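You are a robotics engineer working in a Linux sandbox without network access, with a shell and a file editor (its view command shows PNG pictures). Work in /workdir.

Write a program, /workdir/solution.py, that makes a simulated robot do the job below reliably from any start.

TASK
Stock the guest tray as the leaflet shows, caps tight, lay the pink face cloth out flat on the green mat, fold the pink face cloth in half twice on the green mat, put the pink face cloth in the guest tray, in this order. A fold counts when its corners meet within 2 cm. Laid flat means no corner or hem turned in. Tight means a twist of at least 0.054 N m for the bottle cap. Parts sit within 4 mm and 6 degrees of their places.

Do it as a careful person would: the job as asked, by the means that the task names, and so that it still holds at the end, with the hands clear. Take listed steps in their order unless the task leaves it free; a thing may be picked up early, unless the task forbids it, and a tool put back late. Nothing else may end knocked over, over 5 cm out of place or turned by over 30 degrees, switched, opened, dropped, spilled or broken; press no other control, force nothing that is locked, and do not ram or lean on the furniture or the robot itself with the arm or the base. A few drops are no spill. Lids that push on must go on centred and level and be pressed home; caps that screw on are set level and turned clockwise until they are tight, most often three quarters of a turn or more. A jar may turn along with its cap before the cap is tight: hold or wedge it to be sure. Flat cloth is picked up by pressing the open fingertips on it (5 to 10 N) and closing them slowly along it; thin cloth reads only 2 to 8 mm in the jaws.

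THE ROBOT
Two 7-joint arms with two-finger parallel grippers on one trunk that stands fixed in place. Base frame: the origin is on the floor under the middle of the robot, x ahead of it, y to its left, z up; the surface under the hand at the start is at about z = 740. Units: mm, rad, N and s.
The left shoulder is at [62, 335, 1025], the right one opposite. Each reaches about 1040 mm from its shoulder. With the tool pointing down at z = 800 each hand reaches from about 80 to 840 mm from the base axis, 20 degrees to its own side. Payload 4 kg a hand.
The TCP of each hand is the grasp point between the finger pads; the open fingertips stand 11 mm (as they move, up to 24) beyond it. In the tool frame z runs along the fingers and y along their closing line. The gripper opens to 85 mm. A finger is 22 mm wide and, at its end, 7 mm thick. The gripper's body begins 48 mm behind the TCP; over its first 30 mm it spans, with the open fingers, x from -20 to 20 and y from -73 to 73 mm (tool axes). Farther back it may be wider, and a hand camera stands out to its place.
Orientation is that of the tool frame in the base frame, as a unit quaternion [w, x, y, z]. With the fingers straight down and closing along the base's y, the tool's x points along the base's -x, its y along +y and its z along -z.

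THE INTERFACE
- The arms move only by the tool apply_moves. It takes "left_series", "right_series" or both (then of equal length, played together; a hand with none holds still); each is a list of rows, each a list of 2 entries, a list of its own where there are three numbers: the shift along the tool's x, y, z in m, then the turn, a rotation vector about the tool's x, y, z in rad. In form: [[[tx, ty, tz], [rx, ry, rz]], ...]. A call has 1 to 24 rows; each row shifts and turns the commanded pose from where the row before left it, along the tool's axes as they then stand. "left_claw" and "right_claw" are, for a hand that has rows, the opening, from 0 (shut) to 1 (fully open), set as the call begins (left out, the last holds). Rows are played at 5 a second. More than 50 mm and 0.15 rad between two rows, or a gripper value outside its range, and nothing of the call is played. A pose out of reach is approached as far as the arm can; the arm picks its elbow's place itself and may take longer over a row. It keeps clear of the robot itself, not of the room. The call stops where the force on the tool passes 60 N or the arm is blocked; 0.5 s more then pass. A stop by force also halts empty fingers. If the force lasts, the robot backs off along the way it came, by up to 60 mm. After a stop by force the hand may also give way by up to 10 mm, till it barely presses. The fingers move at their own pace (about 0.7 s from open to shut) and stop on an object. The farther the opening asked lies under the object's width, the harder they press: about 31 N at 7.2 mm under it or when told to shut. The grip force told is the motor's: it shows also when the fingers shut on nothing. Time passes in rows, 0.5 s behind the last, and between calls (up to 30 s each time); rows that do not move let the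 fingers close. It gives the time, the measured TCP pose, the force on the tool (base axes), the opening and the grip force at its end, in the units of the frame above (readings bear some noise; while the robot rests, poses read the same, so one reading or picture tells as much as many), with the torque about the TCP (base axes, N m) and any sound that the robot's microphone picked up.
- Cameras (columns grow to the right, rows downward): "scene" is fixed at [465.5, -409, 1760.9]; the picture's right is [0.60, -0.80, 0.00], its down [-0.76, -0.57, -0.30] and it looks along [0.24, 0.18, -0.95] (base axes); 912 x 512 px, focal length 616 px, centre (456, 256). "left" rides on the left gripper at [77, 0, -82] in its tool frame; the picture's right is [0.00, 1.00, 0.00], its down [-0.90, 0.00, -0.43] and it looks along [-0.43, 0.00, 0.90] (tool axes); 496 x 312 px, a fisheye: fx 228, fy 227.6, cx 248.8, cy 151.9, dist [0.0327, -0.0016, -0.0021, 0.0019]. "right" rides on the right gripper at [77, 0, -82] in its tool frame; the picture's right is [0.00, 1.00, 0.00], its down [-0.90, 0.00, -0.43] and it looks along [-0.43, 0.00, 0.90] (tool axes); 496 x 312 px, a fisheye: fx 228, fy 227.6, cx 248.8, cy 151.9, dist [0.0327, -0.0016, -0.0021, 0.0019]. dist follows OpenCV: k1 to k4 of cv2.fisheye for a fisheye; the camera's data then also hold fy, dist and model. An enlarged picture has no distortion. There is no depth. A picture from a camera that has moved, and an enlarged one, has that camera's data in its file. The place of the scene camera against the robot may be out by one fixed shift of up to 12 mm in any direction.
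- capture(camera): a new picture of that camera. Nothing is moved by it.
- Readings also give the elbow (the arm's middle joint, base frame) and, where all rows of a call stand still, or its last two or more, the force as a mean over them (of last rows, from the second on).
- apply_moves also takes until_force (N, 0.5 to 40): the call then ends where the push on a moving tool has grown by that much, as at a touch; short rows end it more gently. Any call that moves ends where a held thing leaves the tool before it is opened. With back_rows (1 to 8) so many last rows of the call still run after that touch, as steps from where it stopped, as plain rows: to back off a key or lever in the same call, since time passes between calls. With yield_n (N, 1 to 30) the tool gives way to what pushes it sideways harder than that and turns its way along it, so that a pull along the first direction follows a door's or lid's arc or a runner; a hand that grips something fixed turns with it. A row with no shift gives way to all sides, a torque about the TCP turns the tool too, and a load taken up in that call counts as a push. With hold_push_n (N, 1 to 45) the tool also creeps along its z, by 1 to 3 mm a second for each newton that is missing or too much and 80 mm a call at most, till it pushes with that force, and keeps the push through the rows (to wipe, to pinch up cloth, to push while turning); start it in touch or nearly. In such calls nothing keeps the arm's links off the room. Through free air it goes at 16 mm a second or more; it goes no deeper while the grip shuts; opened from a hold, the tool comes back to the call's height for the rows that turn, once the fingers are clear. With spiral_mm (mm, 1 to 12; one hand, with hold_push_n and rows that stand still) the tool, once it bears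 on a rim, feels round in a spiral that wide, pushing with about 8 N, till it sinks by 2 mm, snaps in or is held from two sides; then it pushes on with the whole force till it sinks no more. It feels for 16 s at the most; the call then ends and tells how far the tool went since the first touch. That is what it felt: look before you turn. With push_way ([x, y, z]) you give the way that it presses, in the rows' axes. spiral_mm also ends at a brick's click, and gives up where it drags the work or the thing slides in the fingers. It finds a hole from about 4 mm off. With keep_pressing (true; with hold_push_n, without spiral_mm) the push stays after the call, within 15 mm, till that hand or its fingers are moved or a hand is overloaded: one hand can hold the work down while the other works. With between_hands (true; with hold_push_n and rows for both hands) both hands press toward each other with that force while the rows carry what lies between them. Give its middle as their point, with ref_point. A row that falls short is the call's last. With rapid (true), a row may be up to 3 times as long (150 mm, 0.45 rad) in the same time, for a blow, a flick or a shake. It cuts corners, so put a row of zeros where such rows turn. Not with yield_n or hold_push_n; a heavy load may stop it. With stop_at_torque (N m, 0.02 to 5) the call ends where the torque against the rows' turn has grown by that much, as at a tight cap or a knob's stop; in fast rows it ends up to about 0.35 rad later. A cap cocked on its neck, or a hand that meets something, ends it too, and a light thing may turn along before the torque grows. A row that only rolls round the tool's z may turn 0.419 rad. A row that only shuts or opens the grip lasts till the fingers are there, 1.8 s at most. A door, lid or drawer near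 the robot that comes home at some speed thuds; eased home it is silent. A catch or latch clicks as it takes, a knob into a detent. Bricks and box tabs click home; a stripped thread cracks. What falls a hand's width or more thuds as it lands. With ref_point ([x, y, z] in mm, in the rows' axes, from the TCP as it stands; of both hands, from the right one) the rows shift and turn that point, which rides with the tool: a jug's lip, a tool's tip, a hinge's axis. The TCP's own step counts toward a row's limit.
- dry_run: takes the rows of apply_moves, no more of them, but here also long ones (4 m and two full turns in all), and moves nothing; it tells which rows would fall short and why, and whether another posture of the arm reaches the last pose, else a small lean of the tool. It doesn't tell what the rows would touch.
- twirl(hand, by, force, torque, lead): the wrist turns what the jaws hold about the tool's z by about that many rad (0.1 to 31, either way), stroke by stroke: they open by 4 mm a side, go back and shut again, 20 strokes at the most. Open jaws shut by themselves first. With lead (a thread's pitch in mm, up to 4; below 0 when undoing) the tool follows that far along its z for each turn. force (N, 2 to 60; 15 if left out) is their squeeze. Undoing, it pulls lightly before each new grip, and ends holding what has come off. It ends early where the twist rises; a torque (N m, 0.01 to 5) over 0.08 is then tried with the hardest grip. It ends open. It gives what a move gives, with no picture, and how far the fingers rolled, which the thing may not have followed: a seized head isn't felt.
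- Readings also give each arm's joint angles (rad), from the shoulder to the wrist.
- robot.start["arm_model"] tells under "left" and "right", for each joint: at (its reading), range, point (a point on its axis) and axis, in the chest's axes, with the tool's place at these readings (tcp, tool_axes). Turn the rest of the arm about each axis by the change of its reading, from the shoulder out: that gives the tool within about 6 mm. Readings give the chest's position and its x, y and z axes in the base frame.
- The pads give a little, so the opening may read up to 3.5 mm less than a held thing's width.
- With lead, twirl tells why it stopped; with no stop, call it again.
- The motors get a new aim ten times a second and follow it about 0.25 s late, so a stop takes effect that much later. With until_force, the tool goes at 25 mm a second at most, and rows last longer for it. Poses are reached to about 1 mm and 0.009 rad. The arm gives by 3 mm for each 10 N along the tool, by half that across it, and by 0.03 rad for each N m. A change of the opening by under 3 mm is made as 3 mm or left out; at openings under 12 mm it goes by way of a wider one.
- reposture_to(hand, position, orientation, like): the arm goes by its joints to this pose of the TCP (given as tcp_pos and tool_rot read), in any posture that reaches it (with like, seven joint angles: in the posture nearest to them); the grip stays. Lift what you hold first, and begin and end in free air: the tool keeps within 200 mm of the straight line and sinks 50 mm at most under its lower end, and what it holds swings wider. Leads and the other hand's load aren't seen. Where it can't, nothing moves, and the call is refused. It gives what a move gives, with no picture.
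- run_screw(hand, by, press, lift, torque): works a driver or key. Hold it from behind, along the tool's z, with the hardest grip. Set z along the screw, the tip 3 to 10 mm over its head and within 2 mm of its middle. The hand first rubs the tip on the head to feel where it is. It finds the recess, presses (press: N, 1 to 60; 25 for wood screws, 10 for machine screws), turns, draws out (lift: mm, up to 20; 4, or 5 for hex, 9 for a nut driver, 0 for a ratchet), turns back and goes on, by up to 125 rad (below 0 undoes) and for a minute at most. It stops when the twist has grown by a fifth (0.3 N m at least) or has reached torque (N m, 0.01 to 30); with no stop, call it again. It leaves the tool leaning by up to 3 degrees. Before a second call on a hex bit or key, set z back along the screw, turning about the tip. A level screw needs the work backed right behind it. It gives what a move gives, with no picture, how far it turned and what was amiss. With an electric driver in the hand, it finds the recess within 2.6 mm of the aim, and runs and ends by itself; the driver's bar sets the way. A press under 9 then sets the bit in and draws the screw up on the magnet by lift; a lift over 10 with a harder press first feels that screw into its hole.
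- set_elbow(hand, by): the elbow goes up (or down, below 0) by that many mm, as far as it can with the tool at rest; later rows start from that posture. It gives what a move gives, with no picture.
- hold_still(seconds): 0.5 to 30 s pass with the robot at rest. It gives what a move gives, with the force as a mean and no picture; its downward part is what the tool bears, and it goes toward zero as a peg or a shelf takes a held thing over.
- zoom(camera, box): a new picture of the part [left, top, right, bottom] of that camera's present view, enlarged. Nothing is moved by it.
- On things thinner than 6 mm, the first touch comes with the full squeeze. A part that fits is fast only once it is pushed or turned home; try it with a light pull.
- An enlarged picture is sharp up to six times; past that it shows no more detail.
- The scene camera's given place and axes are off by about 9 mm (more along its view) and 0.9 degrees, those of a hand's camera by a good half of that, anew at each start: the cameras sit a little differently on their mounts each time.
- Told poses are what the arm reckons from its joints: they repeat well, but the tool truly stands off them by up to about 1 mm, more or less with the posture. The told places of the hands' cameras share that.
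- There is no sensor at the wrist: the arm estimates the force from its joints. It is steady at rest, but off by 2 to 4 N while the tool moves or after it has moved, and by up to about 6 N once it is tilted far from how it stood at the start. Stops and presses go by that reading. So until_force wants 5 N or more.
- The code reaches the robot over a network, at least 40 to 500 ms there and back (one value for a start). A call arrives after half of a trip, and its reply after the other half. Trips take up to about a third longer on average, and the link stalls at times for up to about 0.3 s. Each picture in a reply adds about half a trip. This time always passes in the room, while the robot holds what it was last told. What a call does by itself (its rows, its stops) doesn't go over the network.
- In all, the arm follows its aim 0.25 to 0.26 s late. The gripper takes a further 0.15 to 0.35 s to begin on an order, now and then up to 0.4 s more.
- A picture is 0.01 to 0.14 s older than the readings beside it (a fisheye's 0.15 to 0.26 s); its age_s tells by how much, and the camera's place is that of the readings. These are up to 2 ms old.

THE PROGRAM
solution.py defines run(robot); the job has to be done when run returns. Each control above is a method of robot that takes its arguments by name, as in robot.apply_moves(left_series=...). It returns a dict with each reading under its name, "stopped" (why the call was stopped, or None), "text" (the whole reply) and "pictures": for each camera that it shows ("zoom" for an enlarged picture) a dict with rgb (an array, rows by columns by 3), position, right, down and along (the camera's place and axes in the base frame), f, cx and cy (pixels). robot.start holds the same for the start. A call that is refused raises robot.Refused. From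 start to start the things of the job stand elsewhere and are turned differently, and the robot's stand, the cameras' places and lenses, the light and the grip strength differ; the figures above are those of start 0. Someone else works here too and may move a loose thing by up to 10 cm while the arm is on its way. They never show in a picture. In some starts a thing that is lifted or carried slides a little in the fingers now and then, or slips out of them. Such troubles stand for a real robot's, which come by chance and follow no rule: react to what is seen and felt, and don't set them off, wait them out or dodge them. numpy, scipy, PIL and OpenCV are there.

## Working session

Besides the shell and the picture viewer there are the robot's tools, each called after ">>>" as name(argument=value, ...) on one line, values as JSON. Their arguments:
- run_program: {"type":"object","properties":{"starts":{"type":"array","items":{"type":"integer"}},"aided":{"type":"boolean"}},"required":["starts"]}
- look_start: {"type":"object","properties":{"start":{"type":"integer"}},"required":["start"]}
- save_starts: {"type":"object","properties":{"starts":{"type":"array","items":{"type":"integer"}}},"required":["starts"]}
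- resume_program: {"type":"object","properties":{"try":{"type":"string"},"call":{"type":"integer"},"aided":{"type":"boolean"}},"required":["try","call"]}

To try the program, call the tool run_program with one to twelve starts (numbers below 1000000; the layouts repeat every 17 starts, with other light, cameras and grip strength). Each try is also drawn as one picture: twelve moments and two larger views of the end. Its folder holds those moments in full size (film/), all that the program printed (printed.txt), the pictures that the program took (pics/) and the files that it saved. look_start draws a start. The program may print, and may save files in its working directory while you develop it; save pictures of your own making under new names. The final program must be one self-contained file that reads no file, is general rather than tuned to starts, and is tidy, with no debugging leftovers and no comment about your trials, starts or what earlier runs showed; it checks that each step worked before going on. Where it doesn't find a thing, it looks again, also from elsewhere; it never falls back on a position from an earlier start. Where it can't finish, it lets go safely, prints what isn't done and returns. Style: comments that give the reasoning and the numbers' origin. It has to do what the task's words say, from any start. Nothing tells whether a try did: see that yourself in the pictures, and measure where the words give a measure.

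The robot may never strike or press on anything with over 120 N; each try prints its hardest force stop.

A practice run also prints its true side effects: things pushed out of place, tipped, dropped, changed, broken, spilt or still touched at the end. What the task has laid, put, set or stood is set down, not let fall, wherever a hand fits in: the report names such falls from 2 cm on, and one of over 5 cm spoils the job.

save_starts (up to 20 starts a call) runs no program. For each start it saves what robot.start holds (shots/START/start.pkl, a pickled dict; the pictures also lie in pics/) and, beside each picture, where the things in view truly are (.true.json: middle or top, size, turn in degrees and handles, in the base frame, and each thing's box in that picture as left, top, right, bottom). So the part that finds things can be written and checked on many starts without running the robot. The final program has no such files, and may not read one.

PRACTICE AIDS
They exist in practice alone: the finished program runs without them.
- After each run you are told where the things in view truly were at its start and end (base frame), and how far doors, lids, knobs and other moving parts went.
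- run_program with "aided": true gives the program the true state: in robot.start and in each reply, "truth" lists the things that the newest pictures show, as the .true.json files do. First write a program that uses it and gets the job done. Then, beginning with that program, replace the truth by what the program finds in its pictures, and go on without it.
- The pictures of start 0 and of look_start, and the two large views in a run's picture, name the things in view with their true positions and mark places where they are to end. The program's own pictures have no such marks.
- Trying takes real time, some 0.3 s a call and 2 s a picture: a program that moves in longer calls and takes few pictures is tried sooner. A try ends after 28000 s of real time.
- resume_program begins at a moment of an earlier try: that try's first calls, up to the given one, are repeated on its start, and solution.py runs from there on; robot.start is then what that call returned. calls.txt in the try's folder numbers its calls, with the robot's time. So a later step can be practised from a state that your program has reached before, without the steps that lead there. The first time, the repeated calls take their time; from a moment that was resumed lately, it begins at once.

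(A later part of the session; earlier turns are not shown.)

```bash
cd /workdir; cat dev/m2c_shape.py dev/m3_room.py
```

```text
# ---------------------------------------------------------------- the cloth in pictures

def fit_line(points, toward):
    """A point on the line through the points, and its direction, which runs about this way."""
    middle = points.mean(0)
    along = np.linalg.svd(points - middle, full_matrices=False)[2][0]
    return middle, along * np.sign(along @ toward)


def crossing(first, second):
    (p, u), (q, v) = first, second
    return p + u * ((q - p) @ perp(v)) / (u @ perp(v) + 1e-9)


class Corner:
    """A sharp point of the outline, and how likely it is one of the cloth's own corners."""

    def __init__(self, outline, at):
        self.at = at
        sides = [outline[(at + sign * np.arange(5, 50)) % len(outline)] for sign in (1, -1)]
        lines = [fit_line(side[:25], side[24] - side[0]) for side in sides]
        bend = max(np.std(side @ perp(fit_line(side, side[-1] - side[0])[1])) for side in sides)
        self.angle = (heading(lines[1][1]) - heading(lines[0][1])) % 360
        self.inward = heading(lines[0][1]) + self.angle / 2
        blunt = dist(crossing(*lines), outline[at])
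        self.xy = crossing(*lines) if blunt < 6 else outline[at]
        # An own corner is square and sharp, between straight hems; where folds meet it is round.
        flaws = ((self.angle - 92) / 30, max(blunt - 2.5, 0) / 1.8, max(bend - 0.5, 0) / 1.2)
        self.merit = max(float(np.exp(-np.sum(np.square(flaws)))), 0.02)

    def spot(self, inside):
        """Where to pinch: this far inside both hems."""
        return self.xy + way(self.inward) * inside * min(1 / np.sin(np.radians(self.angle / 2)), 2.0)


class Shape:
    """The cloth as one picture shows it."""

    def __init__(self, plan, outline):
        self.plan, self.outline, self.area = plan, evened(outline), area(outline)
        moments = cv2.moments(outline.astype(np.float32))
        self.middle = np.array([moments['m10'], moments['m01']]) / moments['m00']

    def thickest(self):
        """The point that lies deepest within the outline; the middle of a bent heap may be bare."""
        spots = self.middle + np.stack(np.meshgrid(*[np.arange(-80.0, 81, 8)] * 2), -1).reshape(-1, 2)
        ring = self.outline.astype(np.float32)
        return max(spots, key=lambda spot: cv2.pointPolygonTest(ring, tuple(spot), True))

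    def corners(self):
        ring, angle = self.outline, 0
        for k in (10, 20):
            on, back = np.roll(ring, -k, 0) - ring, np.roll(ring, k, 0) - ring
            angle = angle + np.degrees(np.arctan2(*back.T[::-1]) - np.arctan2(*on.T[::-1])) % 360 / 2
        sharp = (angle == ndimage.minimum_filter1d(angle, 31, mode='wrap')) & (angle < 135)
        return [Corner(ring, at) for at in np.flatnonzero(sharp)]

    def hems(self):
        """Pairs of corners, anticlockwise, that may be the ends of one hem: (merit, first, second)."""
        corners, count, found = self.corners(), len(self.outline), []
        for first in corners:
            for second in corners:
                length, span = (second.at - first.at) % count, dist(first.xy, second.xy)
                if 130 < span < 2 * HALF + 12:
                    # A hem that waves up and down looks short; one that is hidden in part, long.
                    miss = (length - 2 * HALF) / (45 if length < 2 * HALF else 70)
                    between = sum(1 - 0.6 * c.angle / 135 for c in corners if 0 < (c.at - first.at) % count < length)
                    fit = max(np.exp(-miss ** 2 - between), 0.1 * span / (2 * HALF))
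                    found.append((first.merit * second.merit * fit, first, second))
        return sorted(found, key=lambda hem: -hem[0])

    def box(self, ahead):
        """The four-sided figure that fits best: near right, far right, far left and near left."""
        turn = cv2.minAreaRect(self.outline.astype(np.float32))[2]
        turn, lines = ahead + wrap(turn - ahead, 90), []
        for normal in way(turn + np.array([180, 270, 0, 90])).T:
            out, along = self.outline @ normal, self.outline @ perp(normal)
            side = self.outline[(out > out.max() - 35) & (along > along.min() + 20) & (along < along.max() - 20)]
            for slack in (12, 5, 3):
                line = fit_line(side, perp(normal))
                miss = np.abs((side - line[0]) @ perp(line[1]))
                side = side[miss <= max(slack, np.median(miss))]
            lines.append(line)
        return np.array([crossing(lines[i], lines[(i + 1) % 4]) for i in range(4)])

    def dents(self, box):
        """How far the outline strays from the box, at its worst."""
        edges = np.vstack(np.linspace(box, np.roll(box, -1, 0), 60))
        apart = np.linalg.norm(edges[:, None] - self.outline[::2], axis=2)
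        return float(max(apart.min(0).max(), apart.min(1).max()))


def side_lengths(box):
    """Those of the right, far, left and near side."""
    return np.linalg.norm(np.roll(box, -1, 0) - box, axis=1)


# ---------------------------------------------------------------- the room

MAT = (360.0, 330.0)    # its depth and width, measured in pictures
HALF = 138.5            # half the side of the flat cloth's outline, measured in pictures


class Room:
    """What stands round the work, and how far a hand keeps from it."""

    def __init__(self):
        self.wall = None        # (normal into the side wall, offset)
        self.brink = None       # the same for the counter's near edge
        self.leaflet = None     # (normal into it, offset, how far its foot reaches to the right)
        self.mat = None         # four (normal, offset): far, left, near and right side
        self.bed = None         # where the flat cloth's middle is to lie
        self.hems = None        # where the folded cloth's corners are to lie
        self.tray = None
        self.heap = None        # the cloth's outline
        self.standing = []      # (xy, radius, top) of the tray's parts

    def read_counter(self, view):
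        """Finds the side wall and the near edge as the borders of the counter's wood."""
        plan = Plan(view, self.tray.middle, 420.0, TABLE, 3.0)
        beyond = self.tray.outside(plan.grid)
        plain = plan.lit & (np.abs(plan.rosy) < 0.13)
        wood = np.percentile(plan.warm[plain & (beyond > 15) & (beyond < 80)], 65)
        # Walls and floor are some 0.3 less warm than the wood.
        counter = plan.tidy(plain & (cv2.blur(plan.warm, (3, 3)) > wood - 0.13), 15)
        labels = ndimage.label(counter)[0]
        points = plan.grid[labels == np.bincount(labels[counter]).argmax()]
        self.wall, self.brink = border(points, -90, 15), border(points, 180, 15)
        draw(plan, 'counter', [[n * o + perp(n) * k for k in (-1500, 1500)] for n, o in (self.wall, self.brink)] + [self.tray.corners()])  #DEV

    def read_mat(self, views, around):
        """Finds the mat's sides, and the leaflet's foot in the second view. Tells whether that worked."""
        plans = [Plan(view, around, 380.0, TABLE, 2.0) for view in views]
        plan = plans[1]
        patches = plan.outlines(np.any([p.tidy(p.green(), 15) for p in plans], 0), 30000)
        if not patches:
            return False
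        # The leaflet may cover the far side and the tray the right one, so the size gives those.
        left = border(patches[0], 90, 30)
        turn = heading(left[0])
        near, far = border(patches[0], turn + 90, 0), border(patches[0], turn - 90, 0)
        if not 315 < near[1] + far[1] < MAT[0] + 20:
            return False
        self.mat = [(-near[0], MAT[0] - near[1]), left, near, (-left[0], MAT[1] - left[1])]
        middle = self.mat_middle()
        ahead, aside = np.moveaxis((plan.grid - middle) @ spin(turn - 90), -1, 0)
        green = plan.green()
        # Paper is 0.3 less warm than wood and 0.1 warmer than the mat, without its green.
        white = plan.tidy(plan.lit & ~green & (plan.rosy > -0.13) & (plan.rosy < 0.13)
                          & (plan.warm < np.median(plan.warm[green]) + 0.26)
                          & (plan.grey > 1.2 * np.median(plan.grey[green])) & (ahead > 60), 7)
        labels = ndimage.label(white)[0]
        before = white & (np.abs(aside) < 200) & (ahead < 330)
        self.leaflet = None
        if before.sum() > 500:
            sheet = labels == np.bincount(labels[before]).argmax()
            normal, offset = border(plan.grid[sheet & before], turn + 90, 30)
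            foot = plan.grid[sheet & (plan.grid @ normal > offset - 10)]
            self.leaflet = (-normal, -offset, np.max(foot @ perp(normal)))
        draw(plan, 'mat', [[n * o + perp(n) * k for k in (-1500, 1500)] for n, o in self.mat] + ([[self.leaflet[0] * self.leaflet[1] - perp(self.leaflet[0]) * (self.leaflet[2] - k) for k in (0, 400)]] if self.leaflet else []))  #DEV
        return True

    def mat_middle(self):
        return sum(normal * offset for normal, offset in self.mat) / 2

    def find_bed(self):
        """Where the flat cloth's middle is to lie: on the mat, away from the tray and the leaflet."""
        ahead, left = self.mat[0][0], self.mat[1][0]
        for forward in range(-3, -36, -3):
            middle = self.mat_middle() + forward * ahead + 3 * left
            hem = middle + (HALF + 5) * ahead + np.linspace(-HALF, HALF, 9)[:, None] * left
            if self.gaps(at_level(hem, TABLE), np.zeros(9), [p for p, _, _ in self.standing]).min() > 14:
                break
        return middle

    def find_hems(self):
        """Where the folded cloth's corners are to lie: as far off as the right hand can end the second fold.

        Its tips are then 65 nearer than the corners and 43 to their right, and trail by 25 degrees; 20 are spare.
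        """
        ahead, left = self.mat[0][0], self.mat[1][0]
        for back in range(0, 175, 5):
            corner = self.bed + (HALF - back) * ahead + HALF * left
            if reachable('right', pose(corner - 45 * ahead - 43 * left, TABLE + 35, 0.0, -25 * left)):
                break
        return corner

    def by_leaflet(self, xy):
        """How far points lie beyond the line of the leaflet's foot, and how far right of its end."""
        normal, offset, end = self.leaflet or (way(0), 2000.0, 0.0)
        return xy @ normal - offset, -xy @ perp(normal) - end

    def behind_leaflet(self, xy):
        """Tells for points whether the way from them to the mat, which runs at about 45 degrees, meets the leaflet."""
        past, beside = self.by_leaflet(xy)
        return (past > 0) & (beside < past + 15)

    def off_leaflet(self, xy):
        """A point nearby where the cloth, some 140 wide when it hangs, is clear of the leaflet and its end."""
        past, beside = self.by_leaflet(xy)
        if past < -120:
            return xy
        normal = self.leaflet[0]
        return xy - (past + 120) * normal - (max(70 - beside, 0) if beside > 0 else 0) * perp(normal)

    def gaps(self, centres, radii, but=()):
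        """The free room round each ball; parts that stand at the places in but are left out."""
        free = np.full(len(radii), 500.0)
        xy, z = centres[:, :2], centres[:, 2]
        if self.wall:
            free = np.minimum(free, self.wall[1] - xy @ self.wall[0])
        if self.leaflet:
            # A panel 300 long that leans back by 28 degrees; 24 is on the safe side.
            normal, offset, end = self.leaflet
            side = np.column_stack([xy @ normal - offset, z - TABLE])
            up = np.clip(side @ way(66), 0, 300)
            over = np.maximum(-xy @ perp(normal) - end, 0)
            behind = (side @ way(-24) > 0) & (over == 0) & (z < TABLE + 280)
            away = np.hypot(np.linalg.norm(side - up[:, None] * way(66), axis=1), over)
            free = np.minimum(free, np.where(behind, -away, away))
        for place, radius, top in self.standing:
            if all(dist(place, spot) > 12 for spot in but):
                beside = np.linalg.norm(xy - place, axis=1) - radius
                free = np.minimum(free, np.hypot(np.maximum(beside, 0), np.maximum(z - top, 0)))
        return free - radii

    def hand_gaps(self, p, opening, but=()):
        centres, radii = hand_balls(p, opening)
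        free = self.gaps(centres, radii, but)
        # The fingers may go down to the counter; the rest of the hand stays over the tray's rim.
        return np.where(radii > 20, np.minimum(free, centres[:, 2] - radii - RIM), free)

    def rim_gaps(self, p, opening):
        """The free room between each ball of a hand and the tray's rim or its block of wells."""
        centres, radii = hand_balls(p, opening)
        beyond = self.tray.outside(centres[:, :2])
        within = np.minimum(-5 - beyond, self.tray.local(centres[:, :2])[:, 0] + 55)
        return np.hypot(np.maximum(np.maximum(beyond, within), 0), np.maximum(centres[:, 2] - RIM, 0)) - radii

    def clearance(self, p, opening=40.0, but=()):
        return float(self.hand_gaps(p, opening, but).min())


class Worker:
    """The robot at the counter: looks about and moves its hands clear of the room."""

    OVER = TABLE + 125      # fingertips travel above the capped bottles, which end near 83

    def __init__(self, robot):
        self.arms = Arms(robot)
        self.eyes = Eyes(self.arms)
        self.room = Room()

    def route(self, hand, goal, opening, but=()):
        """Waypoints to the goal: up, across and down, by way of the open middle if need be."""
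        here = self.arms.aim[hand]
        if dist(here[:2], goal[:2]) < 15 and abs(here[3] - goal[3]) < 10:
            return [goal]
        first, last = (leaned(hand, shifted(p, z=max(0.0, self.OVER - p[2]))) for p in (here, goal))
        side = SHOULDER[hand][1] * 0.8 + (self.room.tray.middle[1] + 400 if hand == 'right' else 0) / 2
        hub = [pose((470.0, side), self.OVER + 60, p[3]) for p in (here, goal)]
        other = self.arms.aim['left' if hand == 'right' else 'right']
        choices = []
        for way_round in ([], [(hub[0] + hub[1]) / 2], hub):
            knots = [first, *way_round, last]
            least = min(min(self.room.clearance(p, opening, but), hand_gap(p, other, opening) - 10)
                        for a, b in zip(knots[:-1], knots[1:]) for p in np.linspace(a, b, 12)[1:-1])
            choices.append((min(least, 15.0), -len(way_round), knots + [goal]))
            if least >= 15:
                break
        return max(choices, key=lambda c: c[:2])[2]

    def travel(self, hand, goal, opening=None, speed=260.0, but=()):
        wide = max(self.arms.width(hand), opening or 0.0)
        for _ in range(4):
            cut = self.arms.go(hand, self.route(hand, goal, wide, but), speed, opening)
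            if not cut or dist(self.arms.measured(hand)[:3], goal[:3]) < 8:
                return
            self.arms.call('set_elbow', hand=hand, by=150)
        raise Trouble(f'the {hand} hand did not get through ({cut})')

    def settle(self, hand, goal):
        """Takes out the last millimetre by which a move misses its aim."""
        for _ in range(3):
            self.arms.resync(hand)
            if dist(self.arms.aim[hand][:3], goal[:3]) < 0.35:
                break
            self.arms.play({hand: [goal, goal]})

    def park(self, hand):
        """Takes a hand to its own side, out of the other's way and out of its pictures."""
        xy = (330.0, 290.0) if hand == 'left' else (330.0, self.room.mat_middle()[1] - 270)
        self.travel(hand, pose(xy, TABLE + 230, arm_heading(hand, xy)))

    def unwind(self):
        """Brings the right shoulder out of its mirrored posture, in which it cannot reach far right."""
        arms = self.arms
        if arms.now['right_joint angles'][1] < 0:
            p = pose((450.0, -350.0), TABLE + 290, 0.0)
            arms.go('right', shifted(arms.aim['right'], z=max(p[2] - arms.aim['right'][2], 0)))
            x, y, z, w = Rotation.from_matrix(axes(p)).as_quat()
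            try:    # the angles are those of the usual posture at this pose
                arms.call('reposture_to', hand='right', position=tcp(p).tolist(), orientation=[w, x, y, z],
                          like=[0.5, 0.3, 0.6, 1.6, -0.2, 1.3, 0.0])
            except arms.robot.Refused:
                return
            arms.aim['right'] = p
            arms.resync('right')

    def stance(self, wishes, opening, swivel=None):
        """Leans the hands from the wished poses as far as reach and room ask.

        Returns the poses and how many mm they still lack. For a pinch both fingertips must touch:
        then the hands lean only across their closing lines, and may swivel by about this much.
        """
        def posed(x):
            poses = {}
            for (hand, p), (first, second) in zip(wishes.items(), x.reshape(-1, 2)):
                if swivel:
                    lean = spin(second) @ p[4:] + first * way(p[3] + second)
                    poses[hand] = touching(pose(p, p[2], p[3] + second, lean), opening)
                else:
                    poses[hand] = pose(p, p[2], p[3], p[4:] + (first, second))
            return poses

        def lacks(poses):
            parts = []
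            if len(poses) == 2:
                left, right = poses['left'], poses['right']
                parts.append([32 - hand_gap(left, right, opening), 170 - arm_gap(left, right)])
            for hand, p in poses.items():
                parts += [[stretch(hand, p) - REACH[1], REACH[0] - stretch(hand, p), dist(p[4:], 0) - 42,
                           abs(p[3] - arm_heading(hand, p)) - 150],
                          10 - self.room.hand_gaps(p, opening), -self.room.rim_gaps(p, opening)]
            return np.maximum(np.concatenate(parts), 0)

        weights = np.tile([0.1, 3 / swivel if swivel else 0.1], len(wishes))
        fit = least_squares(lambda x: np.append(lacks(posed(x)), weights * x), np.zeros(len(weights)),
                            x_scale=10.0, ftol=1e-2, max_nfev=25)
        return posed(fit.x), float(lacks(posed(fit.x)).max())

    def yaws(self, hand, xy, line, period=180.0):
        """The yaws along this line that the wrist can take here, the easiest first."""
        ahead = arm_heading(hand, xy)
        options = [ahead + wrap(line - ahead, period) + k * period for k in range(-12, 13)]
        return sorted((y for y in options if abs(y - ahead) <= 150), key=lambda y: abs(y - ahead))

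    def look_down(self, xy, half, height, lean=14.0, yaw=0.0):
        """A picture by the right hand from as nearly straight above as it can get, enlarged to this radius.

        The camera looks 25.5 degrees inward of the fingers, and its view is free from 13 degrees
        below that axis to 38 above; a lean of 14 puts the point in the middle of the free part.
        """
        for back in range(0, 400, 25):
            spot = xy - back * unit(xy - (300.0, -150.0))
            p = vantage(spot, height, yaw, lean + np.degrees(np.arctan2((xy - spot) @ way(yaw), height)))
            if reachable('right', p) and self.room.clearance(p, 85.0) > 20 and arm_gap(self.arms.aim['left'], p) > 220:
                break
        self.travel('right', p, opening=85)
        self.arms.stay(['right'])       # pictures are a quarter second older than the readings
        return self.eyes.close_up('right', xy, half, TABLE) if half else self.eyes.capture('right')

    def over_tray(self, yaw, height, half=170.0, aside=(0.0, 0.0)):
        """An enlarged picture of the tray; with the hand upright the camera sees below its tips."""
        xy = self.room.tray.middle + aside
        p = pose(xy, TABLE + height, yaw)
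        p[:2] -= self.room.wall[0] * max(0.0, 25 - self.room.clearance(p, 85.0))
        self.travel('right', p, opening=85)
        self.arms.stay(['right'])
        return self.eyes.close_up('right', xy, half, RIM)

    def survey(self):
        """Finds the tray, the wall, the mat and the leaflet, and calibrates the right camera."""
        work = np.array([520.0, -300.0])    # the middle of what the right hand reaches
        self.arms.stay(HANDS, opening=85)
        views = [self.eyes.capture('right')]
        for spot in (None, (450.0, -300.0), (450.0, -100.0), (600.0, -250.0)):
            if spot:
                self.arms.go('right', leaned('right', pose(spot, TABLE + 330, self.arms.aim['right'][3])))
                views.append(self.eyes.capture('right'))
            self.room.tray, score = find_tray(views[-1], work)
            if score > 0.5:
                self.room.read_counter(views[-1])
                self.arms.wall = self.room.wall
                self.park('left')
                self.unwind()
                if self.calibrate():
                    break
        else:
            raise Trouble('the tray is not to be seen')
        self.over_tray(arm_heading('right', self.room.tray.middle), 300)
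        views = [self.eyes.capture('right')]
        self.room.read_counter(views[0])
        self.arms.wall = self.room.wall
        for spot in ((620.0, -140.0), (520.0, -100.0), (620.0, -280.0)):
            views.append(self.look_down(np.array(spot), None, 470.0, 36.0, arm_heading('right', spot)))
            if self.room.read_mat(views, np.array([620.0, -140.0])):
                self.room.bed = self.room.find_bed()
                self.room.hems = self.room.find_hems()
                plan = Plan(views[1], self.room.mat_middle() - (0, 150), 450.0, TABLE + 5, 2.0)
                self.room.heap = next(iter(plan.outlines(plan.pink(), 3000)), None)
                return
        raise Trouble('the green mat is not to be seen')

    def calibrate(self):
        """Fixes the camera's mount from the parts' top discs and the wells, seen from four sides.

        An error of the mount turns with the hand and the things do not, which tells them apart.
        """
        room, ahead = self.room, arm_heading('right', self.room.tray.middle)
        views = [self.over_tray(ahead + turn, height)
                 for turn, height in ((-150, 220), (-75, 160), (15, 220), (105, 160))]
        sightings, marks = [], []       # (view, mark, pixel) and each mark's (x, y, level)
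        for i, view in enumerate(views):
            for kind in PARTS:
                level = FLOOR + PARTS[kind][1]
                for xy in find_parts(view, kind, room.tray.middle, 170.0):
                    known = [k for k, m in enumerate(marks) if m[2] == level and dist(m[:2], xy) < 30]
                    if not known:
                        marks.append([*xy, level])
                    sightings.append((i, known[0] if known else len(marks) - 1, view.pixel([*xy, level])))
        levels = np.array(marks)[:, 2] if marks else []

        def misses(x):
            cameras = [View(view.picture, x[:6]) for view in views]
            spots = x[6:].reshape(-1, 2)
            # The mount is within about 6 mm and half a degree; sightings are good to 0.25 mm.
            return np.concatenate([cameras[i].ground(pixel, levels[k]) - spots[k] for i, k, pixel in sightings]
                                  + [x[:3] / 24, x[3:6] / 2])

        if len(sightings) < 9:
            return False
        fit = least_squares(misses, np.append(np.zeros(6), np.array(marks)[:, :2]), loss='soft_l1', f_scale=0.3)
        fit = least_squares(misses, fit.x, loss='cauchy', f_scale=0.3)
        self.eyes.fix['right'] = fit.x[:6]
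        log('fix', np.round(fit.x[:6] * 10), len(sightings), float(np.median(np.abs(fit.fun))))  #DEV
        return any(self.place_tray(View(view.picture, fit.x[:6]), True) for view in views[::-1])

    def place_tray(self, view, by_wells=False):
        """Brings the tray's pose up to date from a close picture. Tells whether that worked."""
        old = self.room.tray
        tray, agree = fit_rim(view, old)
        if agree < 0.8:     # a tray that was moved along one of its sides still fits by up to 0.75
            tray, score = find_tray(view, old.middle, 260.0)
            if score < 0.4:
                return False
            tray, agree = fit_rim(view, Tray(tray.middle, old.yaw + wrap(tray.yaw - old.yaw, 180)))
            if agree < 0.6:
                return False
        if by_wells:
            # The wells tell which end is which.
            ends = [Tray(tray.middle, tray.yaw + turn) for turn in (0, 180)]
            counts = [sum(find_circle(view, end.well(kind), BLOCK, WELLS[kind][1], 4.0) is not None
                          for kind in WELLS) for end in ends]
            if max(counts) < 2 or counts[0] == counts[1]:
                return False
            tray = ends[int(np.argmax(counts))]
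        self.room.tray = tray
        log('tray', tray.middle, tray.yaw, agree, [(t['centre'], t['yaw']) for t in TRUTH.get('guest tray', [])])  #DEV
        return True
```

```bash
cd /workdir; cat dev/m5_cloth.py dev/m6_run.py
```

```text
# ---------------------------------------------------------------- the cloth

FULL = (2 * HALF) ** 2
# Flat, folded once, folded twice and stowed: depth and width, by how much a side may be longer, and
# how far the outline may stray from four straight sides. A layer that is off by the 20 allowed makes
# a side 10 to 20 longer or notches a corner by 10; a corner that is turned in dents it by as much.
# Stowing leaves the crease bowed where it was held.
STAGES = (((2 * HALF, 2 * HALF), 10, 7), ((HALF, 2 * HALF), 13, 9), ((HALF, HALF), 12, 9.5), ((HALF, HALF), 17, 12))
# For taking an edge of so many layers: the opening, their thickness under a fingertip, and the
# least that the jaws read when they hold them all.
EDGE = {1: (38.0, 4.0, 2.0), 2: (42.0, 8.0, 5.0), 4: (54.0, 14.0, 9.0)}


class Folder(Stocker):
    """Lays the cloth out, folds it and puts it in the tray."""

    def ahead(self):
        return heading(self.room.mat[0][0])

    def on_bed(self, forward, left):
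        return self.room.bed + spin(self.ahead()) @ (forward, left)

    def see(self, xy, half=260.0, height=480.0, z=TABLE + 4):
        """The cloth's shape from straight above it; where it is not in view, it is sought."""
        self.park('left')
        spots = [self.room.bed, self.on_bed(80, -300), self.on_bed(-200, -150), self.on_bed(-100, 200)]
        for _ in range(8):
            view = self.look_down(xy, half, height, yaw=self.ahead())
            plan = Plan(view, xy, half, z)
            found = plan.outlines(plan.pink(), 2500)
            if found:
                shape = Shape(plan, found[0])
                if dist(shape.middle, xy) < 0.25 * half:
                    self.room.heap = shape.outline
                    show(self, shape)  #DEV
                    return shape
                xy = shape.middle
            elif spots:
                xy, half, height = spots.pop(0), 300.0, 480.0
        raise Trouble('the pink cloth is not to be seen')

    def is_neat(self, shape, stage, ahead):
        size, longer, dent = STAGES[stage]
        if not 0.85 < shape.area / np.prod(size) < 1.25:
            return False
        box = shape.box(ahead)
        over = side_lengths(box) - np.tile(size, 2)
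        log(' neat?', stage, over, shape.dents(box))  #DEV
        return over.min() > -14 - 5 * stage and over.max() < longer and shape.dents(box) < dent

    def is_at(self, shape, stage):
        """Tells whether the cloth lies neatly on the mat at this stage."""
        points = shape.outline
        if stage == 0 and 'flat' in self.done:      # drawn nearer, the half that is to be lifted may overhang
            points = points[(points - shape.middle) @ way(self.ahead()) > 10]
        beyond = max((points @ normal).max() - offset for normal, offset in self.room.mat)
        log(' beyond', beyond)  #DEV
        return beyond < (10 if stage else 3) and self.is_neat(shape, stage, self.ahead())

    def has_moved(self, shape, xy):
        """Tells whether the cloth under the right hand lies elsewhere than in the earlier picture."""
        self.arms.stay(['right'])
        plan = Plan(self.eyes.capture('right'), xy, 90.0, shape.plan.z, 2.0)
        before = cv2.fillPoly(np.zeros(plan.grey.shape, np.uint8), [plan.index(shape.outline).astype(np.int32)], 1) > 0
        # A band of 14 round the outline is left out: the cloth's sides show in this slanted view.
        wrong = (plan.pink() & ~ndimage.binary_dilation(before, iterations=7)
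                 | plan.green() & ndimage.binary_erosion(before, iterations=7))
        log(' moved?', wrong.sum() * 4, (plan.pink() & before).sum() * 4, (plan.green() & ~before).sum() * 4)  #DEV
        return wrong.sum() * plan.step ** 2 > 500

    def press_on(self, poses):
        """Lowers the open fingertips till they bear, and presses with the 7 N that cloth asks."""
        self.arms.glide({h: shifted(p, z=1) for h, p in poses.items()}, 25, until_force=12)
        self.arms.stay(poses, 3, hold_push_n=7)

    def shut(self, hands, opening, least):
        """Shuts the fingers. Tells whether each hand holds this thickness; if not, they let go again."""
        arms = self.arms
        arms.stay(hands, 2, opening=0, hold_push_n=7)
        log(' pinch', [(h[0], arms.width(h), np.round(arms.aim[h][2:]).tolist()) for h in hands])  #DEV
        if all(arms.width(hand) > least for hand in hands):
            return True
        self.let_go(hands, opening)
        return False

    def pinch(self, poses, opening, hover=45.0):
        for hand in sorted(poses, reverse=True):
            self.travel(hand, shifted(poses[hand], z=hover), opening)
        self.press_on(poses)
        return self.shut(poses, opening, 0.8)

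    def let_go(self, hands, opening=30.0, away=(0.0, 0.0)):
        """Opens and lifts the hands. If their move was cut short, they first set the cloth down."""
        arms = self.arms
        high = [h for h in hands if arms.aim[h][2] > TABLE + 45 and arms.width(h) > 0.8]
        if high:
            arms.glide({h: shifted(arms.aim[h], z=TABLE + 30 - arms.aim[h][2]) for h in high}, 25, until_force=8)
        arms.stay(hands, 3, opening=opening)
        # A fold may spring open and stay wedged in the jaws, so they open wide once they are off the cloth.
        for share, width in ((0.4, opening), (0.6, 70.0)):
            goals = {h: leaned(h, shifted(arms.aim[h], share * np.array(away), share * 60)) for h in hands}
            arms.glide(goals, 100, width)

    def follow(self, wishes, speed=120.0):
        """Moves the hands that hold the cloth through wished poses, as nearly as there is room.

        Tells whether they got to the end. A joint at its stop is mostly freed by raising the elbow.
        """
        arms, steps = self.arms, [self.stance(wish, 10.0) for wish in wishes]
        if max(lack for _, lack in steps) > 6: log('  lacks', [round(l) for _, l in steps])  #DEV
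        paths = {h: np.array([arms.aim[h]] + [poses[h] for poses, _ in steps]) for h in wishes[0]}
        for _ in range(3):
            cut = arms.glide({h: path[1:] for h, path in paths.items()}, speed)
            if cut != 'out of reach':
                break
            for hand in paths:
                arms.call('set_elbow', hand=hand, by=150)
            gaps = sum(np.linalg.norm(np.linspace(path[:-1, :3], path[1:, :3], 20) - arms.aim[h][:3], axis=2)
                       for h, path in paths.items())
            paths = {h: path[gaps.min(0).argmin():] for h, path in paths.items()}
        return not cut

    # ---- laying it out

    def hold_for(self, first, second, inside):
        """The best way to pinch both ends of a hem: (cost, poses, the way to lay it, ...), or None.

        A pinch leaves the hem as a stub outside the fingers, and the cloth only falls flat if that
        stub leads as it is laid. So the hem is turned to the far side, or else to the near one.
        """
        normal, offset = self.room.mat[1]
        if max(corner.spot(inside) @ normal for corner in (first, second)) > offset + 5:
            return None     # other laundry lies left of the mat and would be caught too
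        options = []
        for lay, ends in ((0, {'right': (first, -45), 'left': (second, 45)}),
                          (180, {'left': (first, -45), 'right': (second, 45)})):
            across = heading(ends['left'][0].xy - ends['right'][0].xy)
            turn = wrap(across - self.ahead() - 90)
            if abs(turn) > 105:
                continue
            for flips in ((0, 0), (0, 1), (1, 0), (1, 1)):      # cameras inward or outward
                wishes = {}
                for hand, flip, side in zip(HANDS, flips, (-1, 1)):
                    corner, off = ends[hand]
                    yaw = self.ahead() + 90 * side + turn
                    yaw += np.clip(wrap(corner.inward + off - yaw), -50, 50)
                    wishes[hand] = pose(corner.spot(inside), TABLE + 4, yaw - 180 * side * flip, 12 * way(yaw))
                poses, lack = self.stance(wishes, 40.0, swivel=25.0)
                swivel = sum(abs(poses[h][3] - wishes[h][3]) for h in HANDS)
                if lack < 5 and swivel < 60:
                    cost = lay / 4 + abs(turn) / 4 + swivel + 15 * sum(flips)
                    options.append((cost, poses, lay, flips, {h: poses[h][3] - wishes[h][3] for h in HANDS}))
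                    if swivel < 15:
                        break
        return min(options, key=lambda option: option[0], default=None)

    def spread(self, poses, lay, flips, swivels):
        """Lifts the cloth by two corners, draws its hem straight and lays it out on the mat."""
        arms = self.arms
        if not self.pinch(poses, 40.0):
            return

        def pair(middle, z, turn, span, forward):
            across = self.ahead() + 90 + turn
            return {hand: pose(middle - side * span / 2 * way(across), z,
                               across - 90 + side * (90 - 180 * flip) + swivels[hand],
                               side * 15 * way(across) + forward * way(self.ahead() + lay))
                    for hand, flip, side in zip(HANDS, flips, (-1, 1))}

        def along(forward):     # a lay toward the robot starts short of the leaflet
            return self.room.bed + (forward + (65 if lay else 0)) * way(self.ahead() + lay)

        left, right = (arms.aim[hand][:2] for hand in HANDS)
        middle, span = (left + right) / 2, dist(left, right) - 4
        turn = wrap(heading(left - right) - self.ahead() - 90)
        arms.glide({h: leaned(h, shifted(arms.aim[h], z=30)) for h in HANDS}, 80)
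        # The cloth hangs 250 below the tips, and has to turn clear of the counter.
        self.follow([pair(middle + (along(-200) - middle) * share, TABLE + z, turn * (1 - turned), span, 0)
                     for share, z, turned in
                     ((0.1, 100, 0), (0.4, 220, 0.15), (0.7, 300, 0.4), (0.9, 310, 0.7), (1, 310, 1))])
        # A hem comes taut at about 250; what gives further is a diagonal, too wide for the mat.
        out = way(self.ahead() + 90) * max(266 - span, 2) / 2
        goals = {'left': shifted(arms.aim['left'], out), 'right': shifted(arms.aim['right'], -out)}
        arms.glide(goals, 25, until_force=5)
        span = dist(arms.measured('left')[:2], arms.measured('right')[:2]) - 8
        log(' taut', span + 8, arms.width('left'), arms.width('right'))  #DEV
        self.follow([pair(along(-245), TABLE + 275, 0, span, 10)], 60)
        arms.stay(HANDS, 4)
        # The lower hem meets the mat at a shallow slope, so that it trails and is not tucked under.
        # It is then dragged out, and the tips end 23 short of the hem that they hold.
        self.follow([pair(along(forward), TABLE + z, 0, span, lean) for forward, z, lean in
                     ((-232, 257, 10), (-135, 232, 10), (-45, 150, 10), (72, 38, 20), (114, 12, 20))])
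        self.let_go(HANDS)

    def tow(self, hand, spot, line, high):
        """Pinches the cloth's top layer and draws it across the mat. Tells whether there was room to try."""
        options = [self.stance({hand: pose(spot, TABLE + 4, yaw)}, 46.0, swivel=60.0)
                   for yaw in self.yaws(hand, spot, line)]
        poses, lack = min(options, key=lambda option: option[1])
        if lack > 6:
            return False
        log('tow', hand, spot, high)  #DEV
        if self.pinch(poses, 46.0, 70.0):
            start, side = self.arms.aim[hand], 1 if hand == 'right' else -1
            # Hung by one point, the cloth is up to 390 long; it is then free of the tray and falls open.
            over = self.on_bed(60, -90 * side)
            path = ([(start, 45), (self.room.off_leaflet(start[:2]), 380), (over, 380), (over, 200)] if high
                    else [(start, 45), (self.on_bed(110, -130), 70)])
            path += [(self.on_bed(forward, left * side), z)
                     for forward, left, z in ((40, 0, 60), (-50, 85, 40), (-70, 100, 15))]
            self.follow([{hand: pose(xy, TABLE + z, start[3])} for xy, z in path])
            self.let_go([hand])
        return True

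    def rearrange(self, shape, tries):
        """Tows the cloth by a likely corner, by another one after each try that did not help."""
        hems, (normal, offset) = shape.hems(), self.room.mat[1]
        corners = sorted(hems[0][1:], key=lambda corner: -corner.xy[1]) if hems else []
        corners += sorted((c for c in shape.corners() if all(c.at != other.at for other in corners)),
                          key=lambda corner: -corner.merit)
        holds = [(c.spot(20.0), c.inward + 90) for c in corners if c.xy @ normal < offset + 15]
        behind = self.room.behind_leaflet(shape.outline).any()
        if behind:
            holds.sort(key=lambda hold: self.room.by_leaflet(hold[0])[0])
        holds = holds[tries:] + [(shape.thickest(), 90.0)] + holds[:tries]
        hand = 'left' if shape.middle @ normal > offset + 60 else 'right'
        if hand == 'left':
            self.park('right')
        # Drawn along the counter, cloth that lies on the tray or behind the leaflet would take them along.
        high = tries > 1 or hand == 'left' or behind or self.room.tray.outside(shape.outline).min() < -5
        if not any(self.tow(hand, spot, line, high) for spot, line in holds):
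            raise Trouble('the cloth is out of reach')

    def lay_flat(self, doubled):
        """Returns the flat cloth's shape. doubled tells that it may lie in two layers."""
        xy, tows = self.room.bed if self.room.heap is None else self.room.heap.mean(0), 0
        for count in range(14):
            shape = self.see(xy)
            if self.is_at(shape, 0):
                return shape
            # A pinch over the edge takes every layer; with both fingertips on the cloth, only the top one.
            doubled = doubled and shape.area < 0.68 * FULL
            # A heap beside the mat is first towed onto it, which also frees its hems.
            hems = shape.hems()[:5] if dist(shape.middle, self.room.bed) < 170 else []
            holds = [(merit * np.exp(-hold[0] / 80), hold) for merit, first, second in hems if merit > 0.015
                     for hold in [self.hold_for(first, second, 32.0 if doubled else 15.5)] if hold]
            log('holds', doubled, shape.area / FULL, [(round(m, 2), round(h[0]), h[2], h[3]) for m, h in holds])  #DEV
            merit, hold = max(holds, key=lambda hold: hold[0], default=(0.0, None))
            # Doubtful hems may lead round in a circle, so every fifth round breaks it with a tow.
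            if hold and (merit > 0.4 or count % 5 < 4):
                self.spread(*hold[1:])
                xy, tows, doubled = self.room.bed, 0, not doubled
            else:
                self.rearrange(shape, tows)
                xy, tows, doubled = self.room.bed, tows + 1, False
        raise Trouble('the cloth does not come to lie flat')

    # ---- folding

    def take_edge(self, shape, spots, inward, layers):
        """Takes all layers at an edge of the cloth, leaving them in register. Tells whether that worked.

        spots gives each hand its point on the edge and its yaw. One fingertip goes on the mat 4
        outside the edge, the other on top. Both would drag the cloth in closing, so the hand moves
        inward by half of each step: the top finger then stays, and the outer one does the gathering.
        """
        arms = self.arms
        opening, thick, least = EDGE[layers]
        tilt = np.degrees(np.arcsin(thick / opening))
        apart = 12 * (len(spots) - 1)   # two hands lean apart, for their cameras face each other
        wishes = {hand: pose(spot + inward * (opening / 2 - 4), TABLE + thick / 2, yaw,
                             apart * way(yaw) + tilt * inward)
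                  for hand, (spot, yaw) in spots.items()}
        poses = self.stance(wishes, opening, swivel=6.0)[0]
        for hand in sorted(poses, reverse=True):
            self.travel(hand, shifted(poses[hand], z=45), opening)
        if self.has_moved(shape, poses['right'][:2]):
            return False
        self.press_on(poses)
        for width in np.arange(opening - 8, 13, -8):
            arms.play({h: [shifted(arms.aim[h], 4 * inward)] * 2 for h in poses}, width, hold_push_n=7)
        return self.shut(poses, opening, least)

    def draw_nearer(self, shape, by):
        """Slides the flat cloth toward the robot under the fingertips. Returns where it should be."""
        arms, box = self.arms, shape.box(self.ahead())
        across = unit(box[3] - box[0])
        inward = perp(-across)
        wishes = {hand: pose(near + 20 * side * across + 35 * inward, TABLE + 4,
                             heading(side * across), 12 * side * across)
                  for hand, near, side in (('left', box[3], -1), ('right', box[0], 1))}
        poses = self.stance(wishes, 38.0, swivel=6.0)[0]
        for hand in sorted(poses, reverse=True):
            self.travel(hand, shifted(poses[hand], z=45), 38.0)
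        if self.has_moved(shape, poses['right'][:2]):
            return shape.middle
        self.press_on(poses)
        step = -by * way(self.ahead())
        arms.glide({h: shifted(arms.aim[h], step) for h in HANDS}, 60, hold_push_n=7)
        arms.glide({h: shifted(arms.aim[h], z=60) for h in HANDS}, 100)
        return shape.middle + step

    def fold_first(self, shape):
        """Takes the near hem by both corners over to the far one. Returns where the cloth should be."""
        arms, box = self.arms, shape.box(self.ahead())
        ends = {'left': (box[3], box[2], -1), 'right': (box[0], box[1], 1)}
        across = unit(box[3] - box[0])
        inward = perp(-across)
        if not self.take_edge(shape, {hand: (near + 16 * side * across, heading(side * across))
                                      for hand, (near, _, side) in ends.items()}, inward, 1):
            return shape.middle
        first = {hand: arms.aim[hand].copy() for hand in HANDS}
        arms.glide({h: shifted(p, 8 * inward, 25) for h, p in first.items()}, 60)
        # The gathered hem falls out 28 ahead of the tips; they part by 4 to keep it taut. In the second
        # fold this layer lies inside, where its right end comes out longer than the outer one's and
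        # fans forward. So it is laid 7 to the left, and its right end 6 shorter than its left.
        travel = {hand: far - near - (28 + 3 * side + (first[hand][:2] - near) @ inward) * inward
                  + (7 - 2 * side) * across
                  for hand, (near, far, side) in ends.items()}
        self.follow([{h: pose(p[:2] + share * travel[h], TABLE + z, p[3], p[4:]) for h, p in first.items()}
                     for share, z in ((0.18, 70), (0.5, 100), (0.81, 65), (0.96, 28), (1, 16))])
        self.let_go(HANDS)
        return shape.middle + HALF / 2 * inward

    def fold_second(self, shape):
        """Takes the right end by its middle over to the left one. Returns where the cloth should be."""
        arms, box = self.arms, shape.box(self.ahead())
        edge, goal = (0.47 * box[0] + 0.53 * box[1]), (0.47 * box[3] + 0.53 * box[2])
        inward = perp(unit(box[1] - box[0]))
        if not self.take_edge(shape, {'right': (edge, heading(inward) - 90)}, inward, 2):
            return shape.middle
        first = arms.aim['right'].copy()
        # The fingers end trailing by 25 degrees; the gathered hems then fall out 43 ahead of their tips.
        travel = goal - edge - (43 + (first[:2] - edge) @ inward) * inward
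        turn = wrap(heading(box[2] - box[3]) - heading(box[1] - box[0]))
        tilt = first[4:] @ inward
        self.follow([{'right': pose(first[:2] + share * travel, TABLE + z, first[3] + share * turn,
                                    first[4:] - share * (25 + tilt) * inward)}
                     for share, z in ((0.03, 30), (0.18, 80), (0.48, 105), (0.8, 78), (0.96, 50), (1, 35))])
        log(' tips', arms.aim['right'], arms.width('right'))  #DEV
        self.let_go(['right'], 34.0, 20 * inward)
        return shape.middle + HALF / 2 * inward

    def stow(self, shape):
        """Takes the folded cloth by the crease of the second fold, where the layers are joined, to the tray."""
        arms, tray, box = self.arms, self.room.tray, shape.box(self.ahead())
        along = unit(box[1] - box[0])
        inward = perp(along)
        if not self.take_edge(shape, {'right': ((box[0] + box[1]) / 2, heading(along))}, inward, 4):
            return
        first = arms.aim['right'].copy()
        aside, options = (first[:2] - shape.middle) @ along, []
        for yaw in self.yaws('right', tray.middle, tray.yaw, 90.0):
            # The hems hang 115 below the tips and splay. They start outside the rim, which brushes them
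            # all backward, so that none is tucked under. Bending down leaves the top layers 30 ahead of
            # the bottom ones; the tips go that much too far and push them back.
            lead, side = way(yaw - 90), way(yaw)
            wishes = [{'right': pose(tray.at(INSIDE) + aside * side + forward * lead, FLOOR + z, yaw,
                                     (first[4:] @ along) * side - tilt * lead)}
                      for forward, z, tilt in ((-125, 190, 0), (-125, 116, 0), (-56, 105, 8), (-9, 72, 12),
                                               (27, 32, 15), (55, 12, 15), (23, 10, 15))]
            opened = {'right': shifted(wishes[-1]['right'], 18 * lead)}
            cost = abs(yaw - first[3]) / 30
            for wish, opening in ((wishes[0], 15.0), (wishes[1], 15.0), (wishes[-2], 15.0), (opened, 50.0)):
                poses, lack = self.stance(wish, opening)
                cost += 10 * lack + 2 * dist(poses['right'][4:], wish['right'][4:])
            if lead @ way(tray.yaw) < 0.5:      # or the cloth would be drawn over the bottles
                options.append((cost, lead, wishes))
        _, lead, wishes = min(options, key=lambda option: option[0])
        log('stow', [(round(o[0]), round(wrap(heading(o[1]) - tray.yaw))) for o in options], wrap(heading(lead) - tray.yaw))  #DEV
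        self.follow([{'right': pose(first[:2] + forward * inward, TABLE + z, first[3], first[4:] * share)}
                     for forward, z, share in ((10, 45, 1), (70, 155, 1), (70, 195, 0.7))] + wishes[:1])
        arms.stay(['right'], 3)
        if self.follow(wishes[1:], 100):
            log(' held', arms.width('right'))  #DEV
            # The grip is undone as it was made: the top finger pins the layers while the crease unrolls.
            arms.stay(['right'], 2, hold_push_n=4)
            for width in np.linspace(arms.width('right'), 50.0, 4)[1:]:
                step = (width - arms.width('right')) / 2 * lead
                arms.play({'right': [shifted(arms.aim['right'], step)] * 2}, width, hold_push_n=4)
        self.let_go(['right'], 50.0, 6 * lead)
        self.lead = heading(lead) + 180  #DEV

    def is_stowed(self, shape):
        tray = self.room.tray
        over = (np.abs(tray.local(shape.outline) - INSIDE) - INSIDE_HALF).max()
        log(' stowed?', over, tray.local(shape.middle) - INSIDE)  #DEV
        return over < 4 and self.is_neat(shape, 3, tray.yaw)

    def do_cloth(self):
        """Lays the cloth flat, folds it twice and stows it, going back as far as each look asks."""
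        stage, doubled = None, False
        for _ in range(16):
            if stage is None:
                self.done = {'stock'}
                self.overview()
                self.make_room(self.fits_folding)
                self.unwind()
                mark(self, 'flat')  #DEV
                shape, stage, doubled = self.lay_flat(doubled), 0, True
                self.done.add('flat')
            mark(self, f'stage{stage}', shape)  #DEV
            rel(self, stage, shape)  #DEV
            too_far = (shape.middle - self.room.hems) @ way(self.ahead()) + HALF
            if stage == 0 and too_far > 15:
                shape = self.see(self.draw_nearer(shape, too_far), 220.0, 440.0)
            elif stage == 0:
                shape = self.see(self.fold_first(shape), 200.0, 400.0, TABLE + 8)
            elif stage == 1:
                shape = self.see(self.fold_second(shape), 180.0, 360.0, TABLE + 12)
            else:
                self.done.add('fold')
                self.overview()
                self.restore_tray()
                mark(self, 'stow', shape)  #DEV
                self.stow(shape)
                self.overview()
                shape = self.see(self.room.tray.at(INSIDE), 180.0, 360.0, FLOOR + 12)
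                rel(self, 3, shape)  #DEV
                if self.is_stowed(shape):
                    self.done.add('stow')
                    return
            stage = next((s for s in (stage + 1, stage) if s < 3 and self.is_at(shape, s)), None)
            if stage is None: rel(self, -1, shape)  #DEV
        raise Trouble('the cloth does not stay neat')


# ---------------------------------------------------------------- the job

STEPS = {'stock': 'stocking the tray', 'flat': 'laying the cloth flat',
         'fold': 'folding the cloth', 'stow': 'putting the cloth in the tray'}


def let_go_safely(worker):
    """Lowers whatever a hand still holds till it bears, opens, and lifts the hand clear."""
    arms = worker.arms
    for hand in HANDS:
        arms.resync(hand)
        if arms.now[hand + '_grip_force'] > 5 and arms.width(hand) > 0.5:
            arms.go(hand, shifted(arms.aim[hand], z=TABLE + 10 - arms.aim[hand][2]), 25, until_force=6)
        arms.stay([hand], 3, opening=arms.width(hand) + 15)
        arms.go(hand, leaned(hand, shifted(arms.aim[hand], z=max(Worker.OVER + 40 - arms.aim[hand][2], 0))), 100)


def run(robot):
    worker = Folder(robot)
    try:
        worker.survey()
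        worker.stock()
        try:
            worker.do_cloth()
        except (Trouble, robot.Refused) as trouble:
            # The work on the cloth can begin anew from however it lies.
            print(f'Starting again on the cloth: {trouble}.')
            let_go_safely(worker)
            worker.do_cloth()
        worker.check_stock()
        worker.park('right')
        print('Done.')
    except (Trouble, robot.Refused) as trouble:
        undone = [text for step, text in STEPS.items() if step not in worker.done]
        print(f'Stopped: {trouble}. Not done: {", ".join(undone) or "the last check"}.')
        let_go_safely(worker)
```

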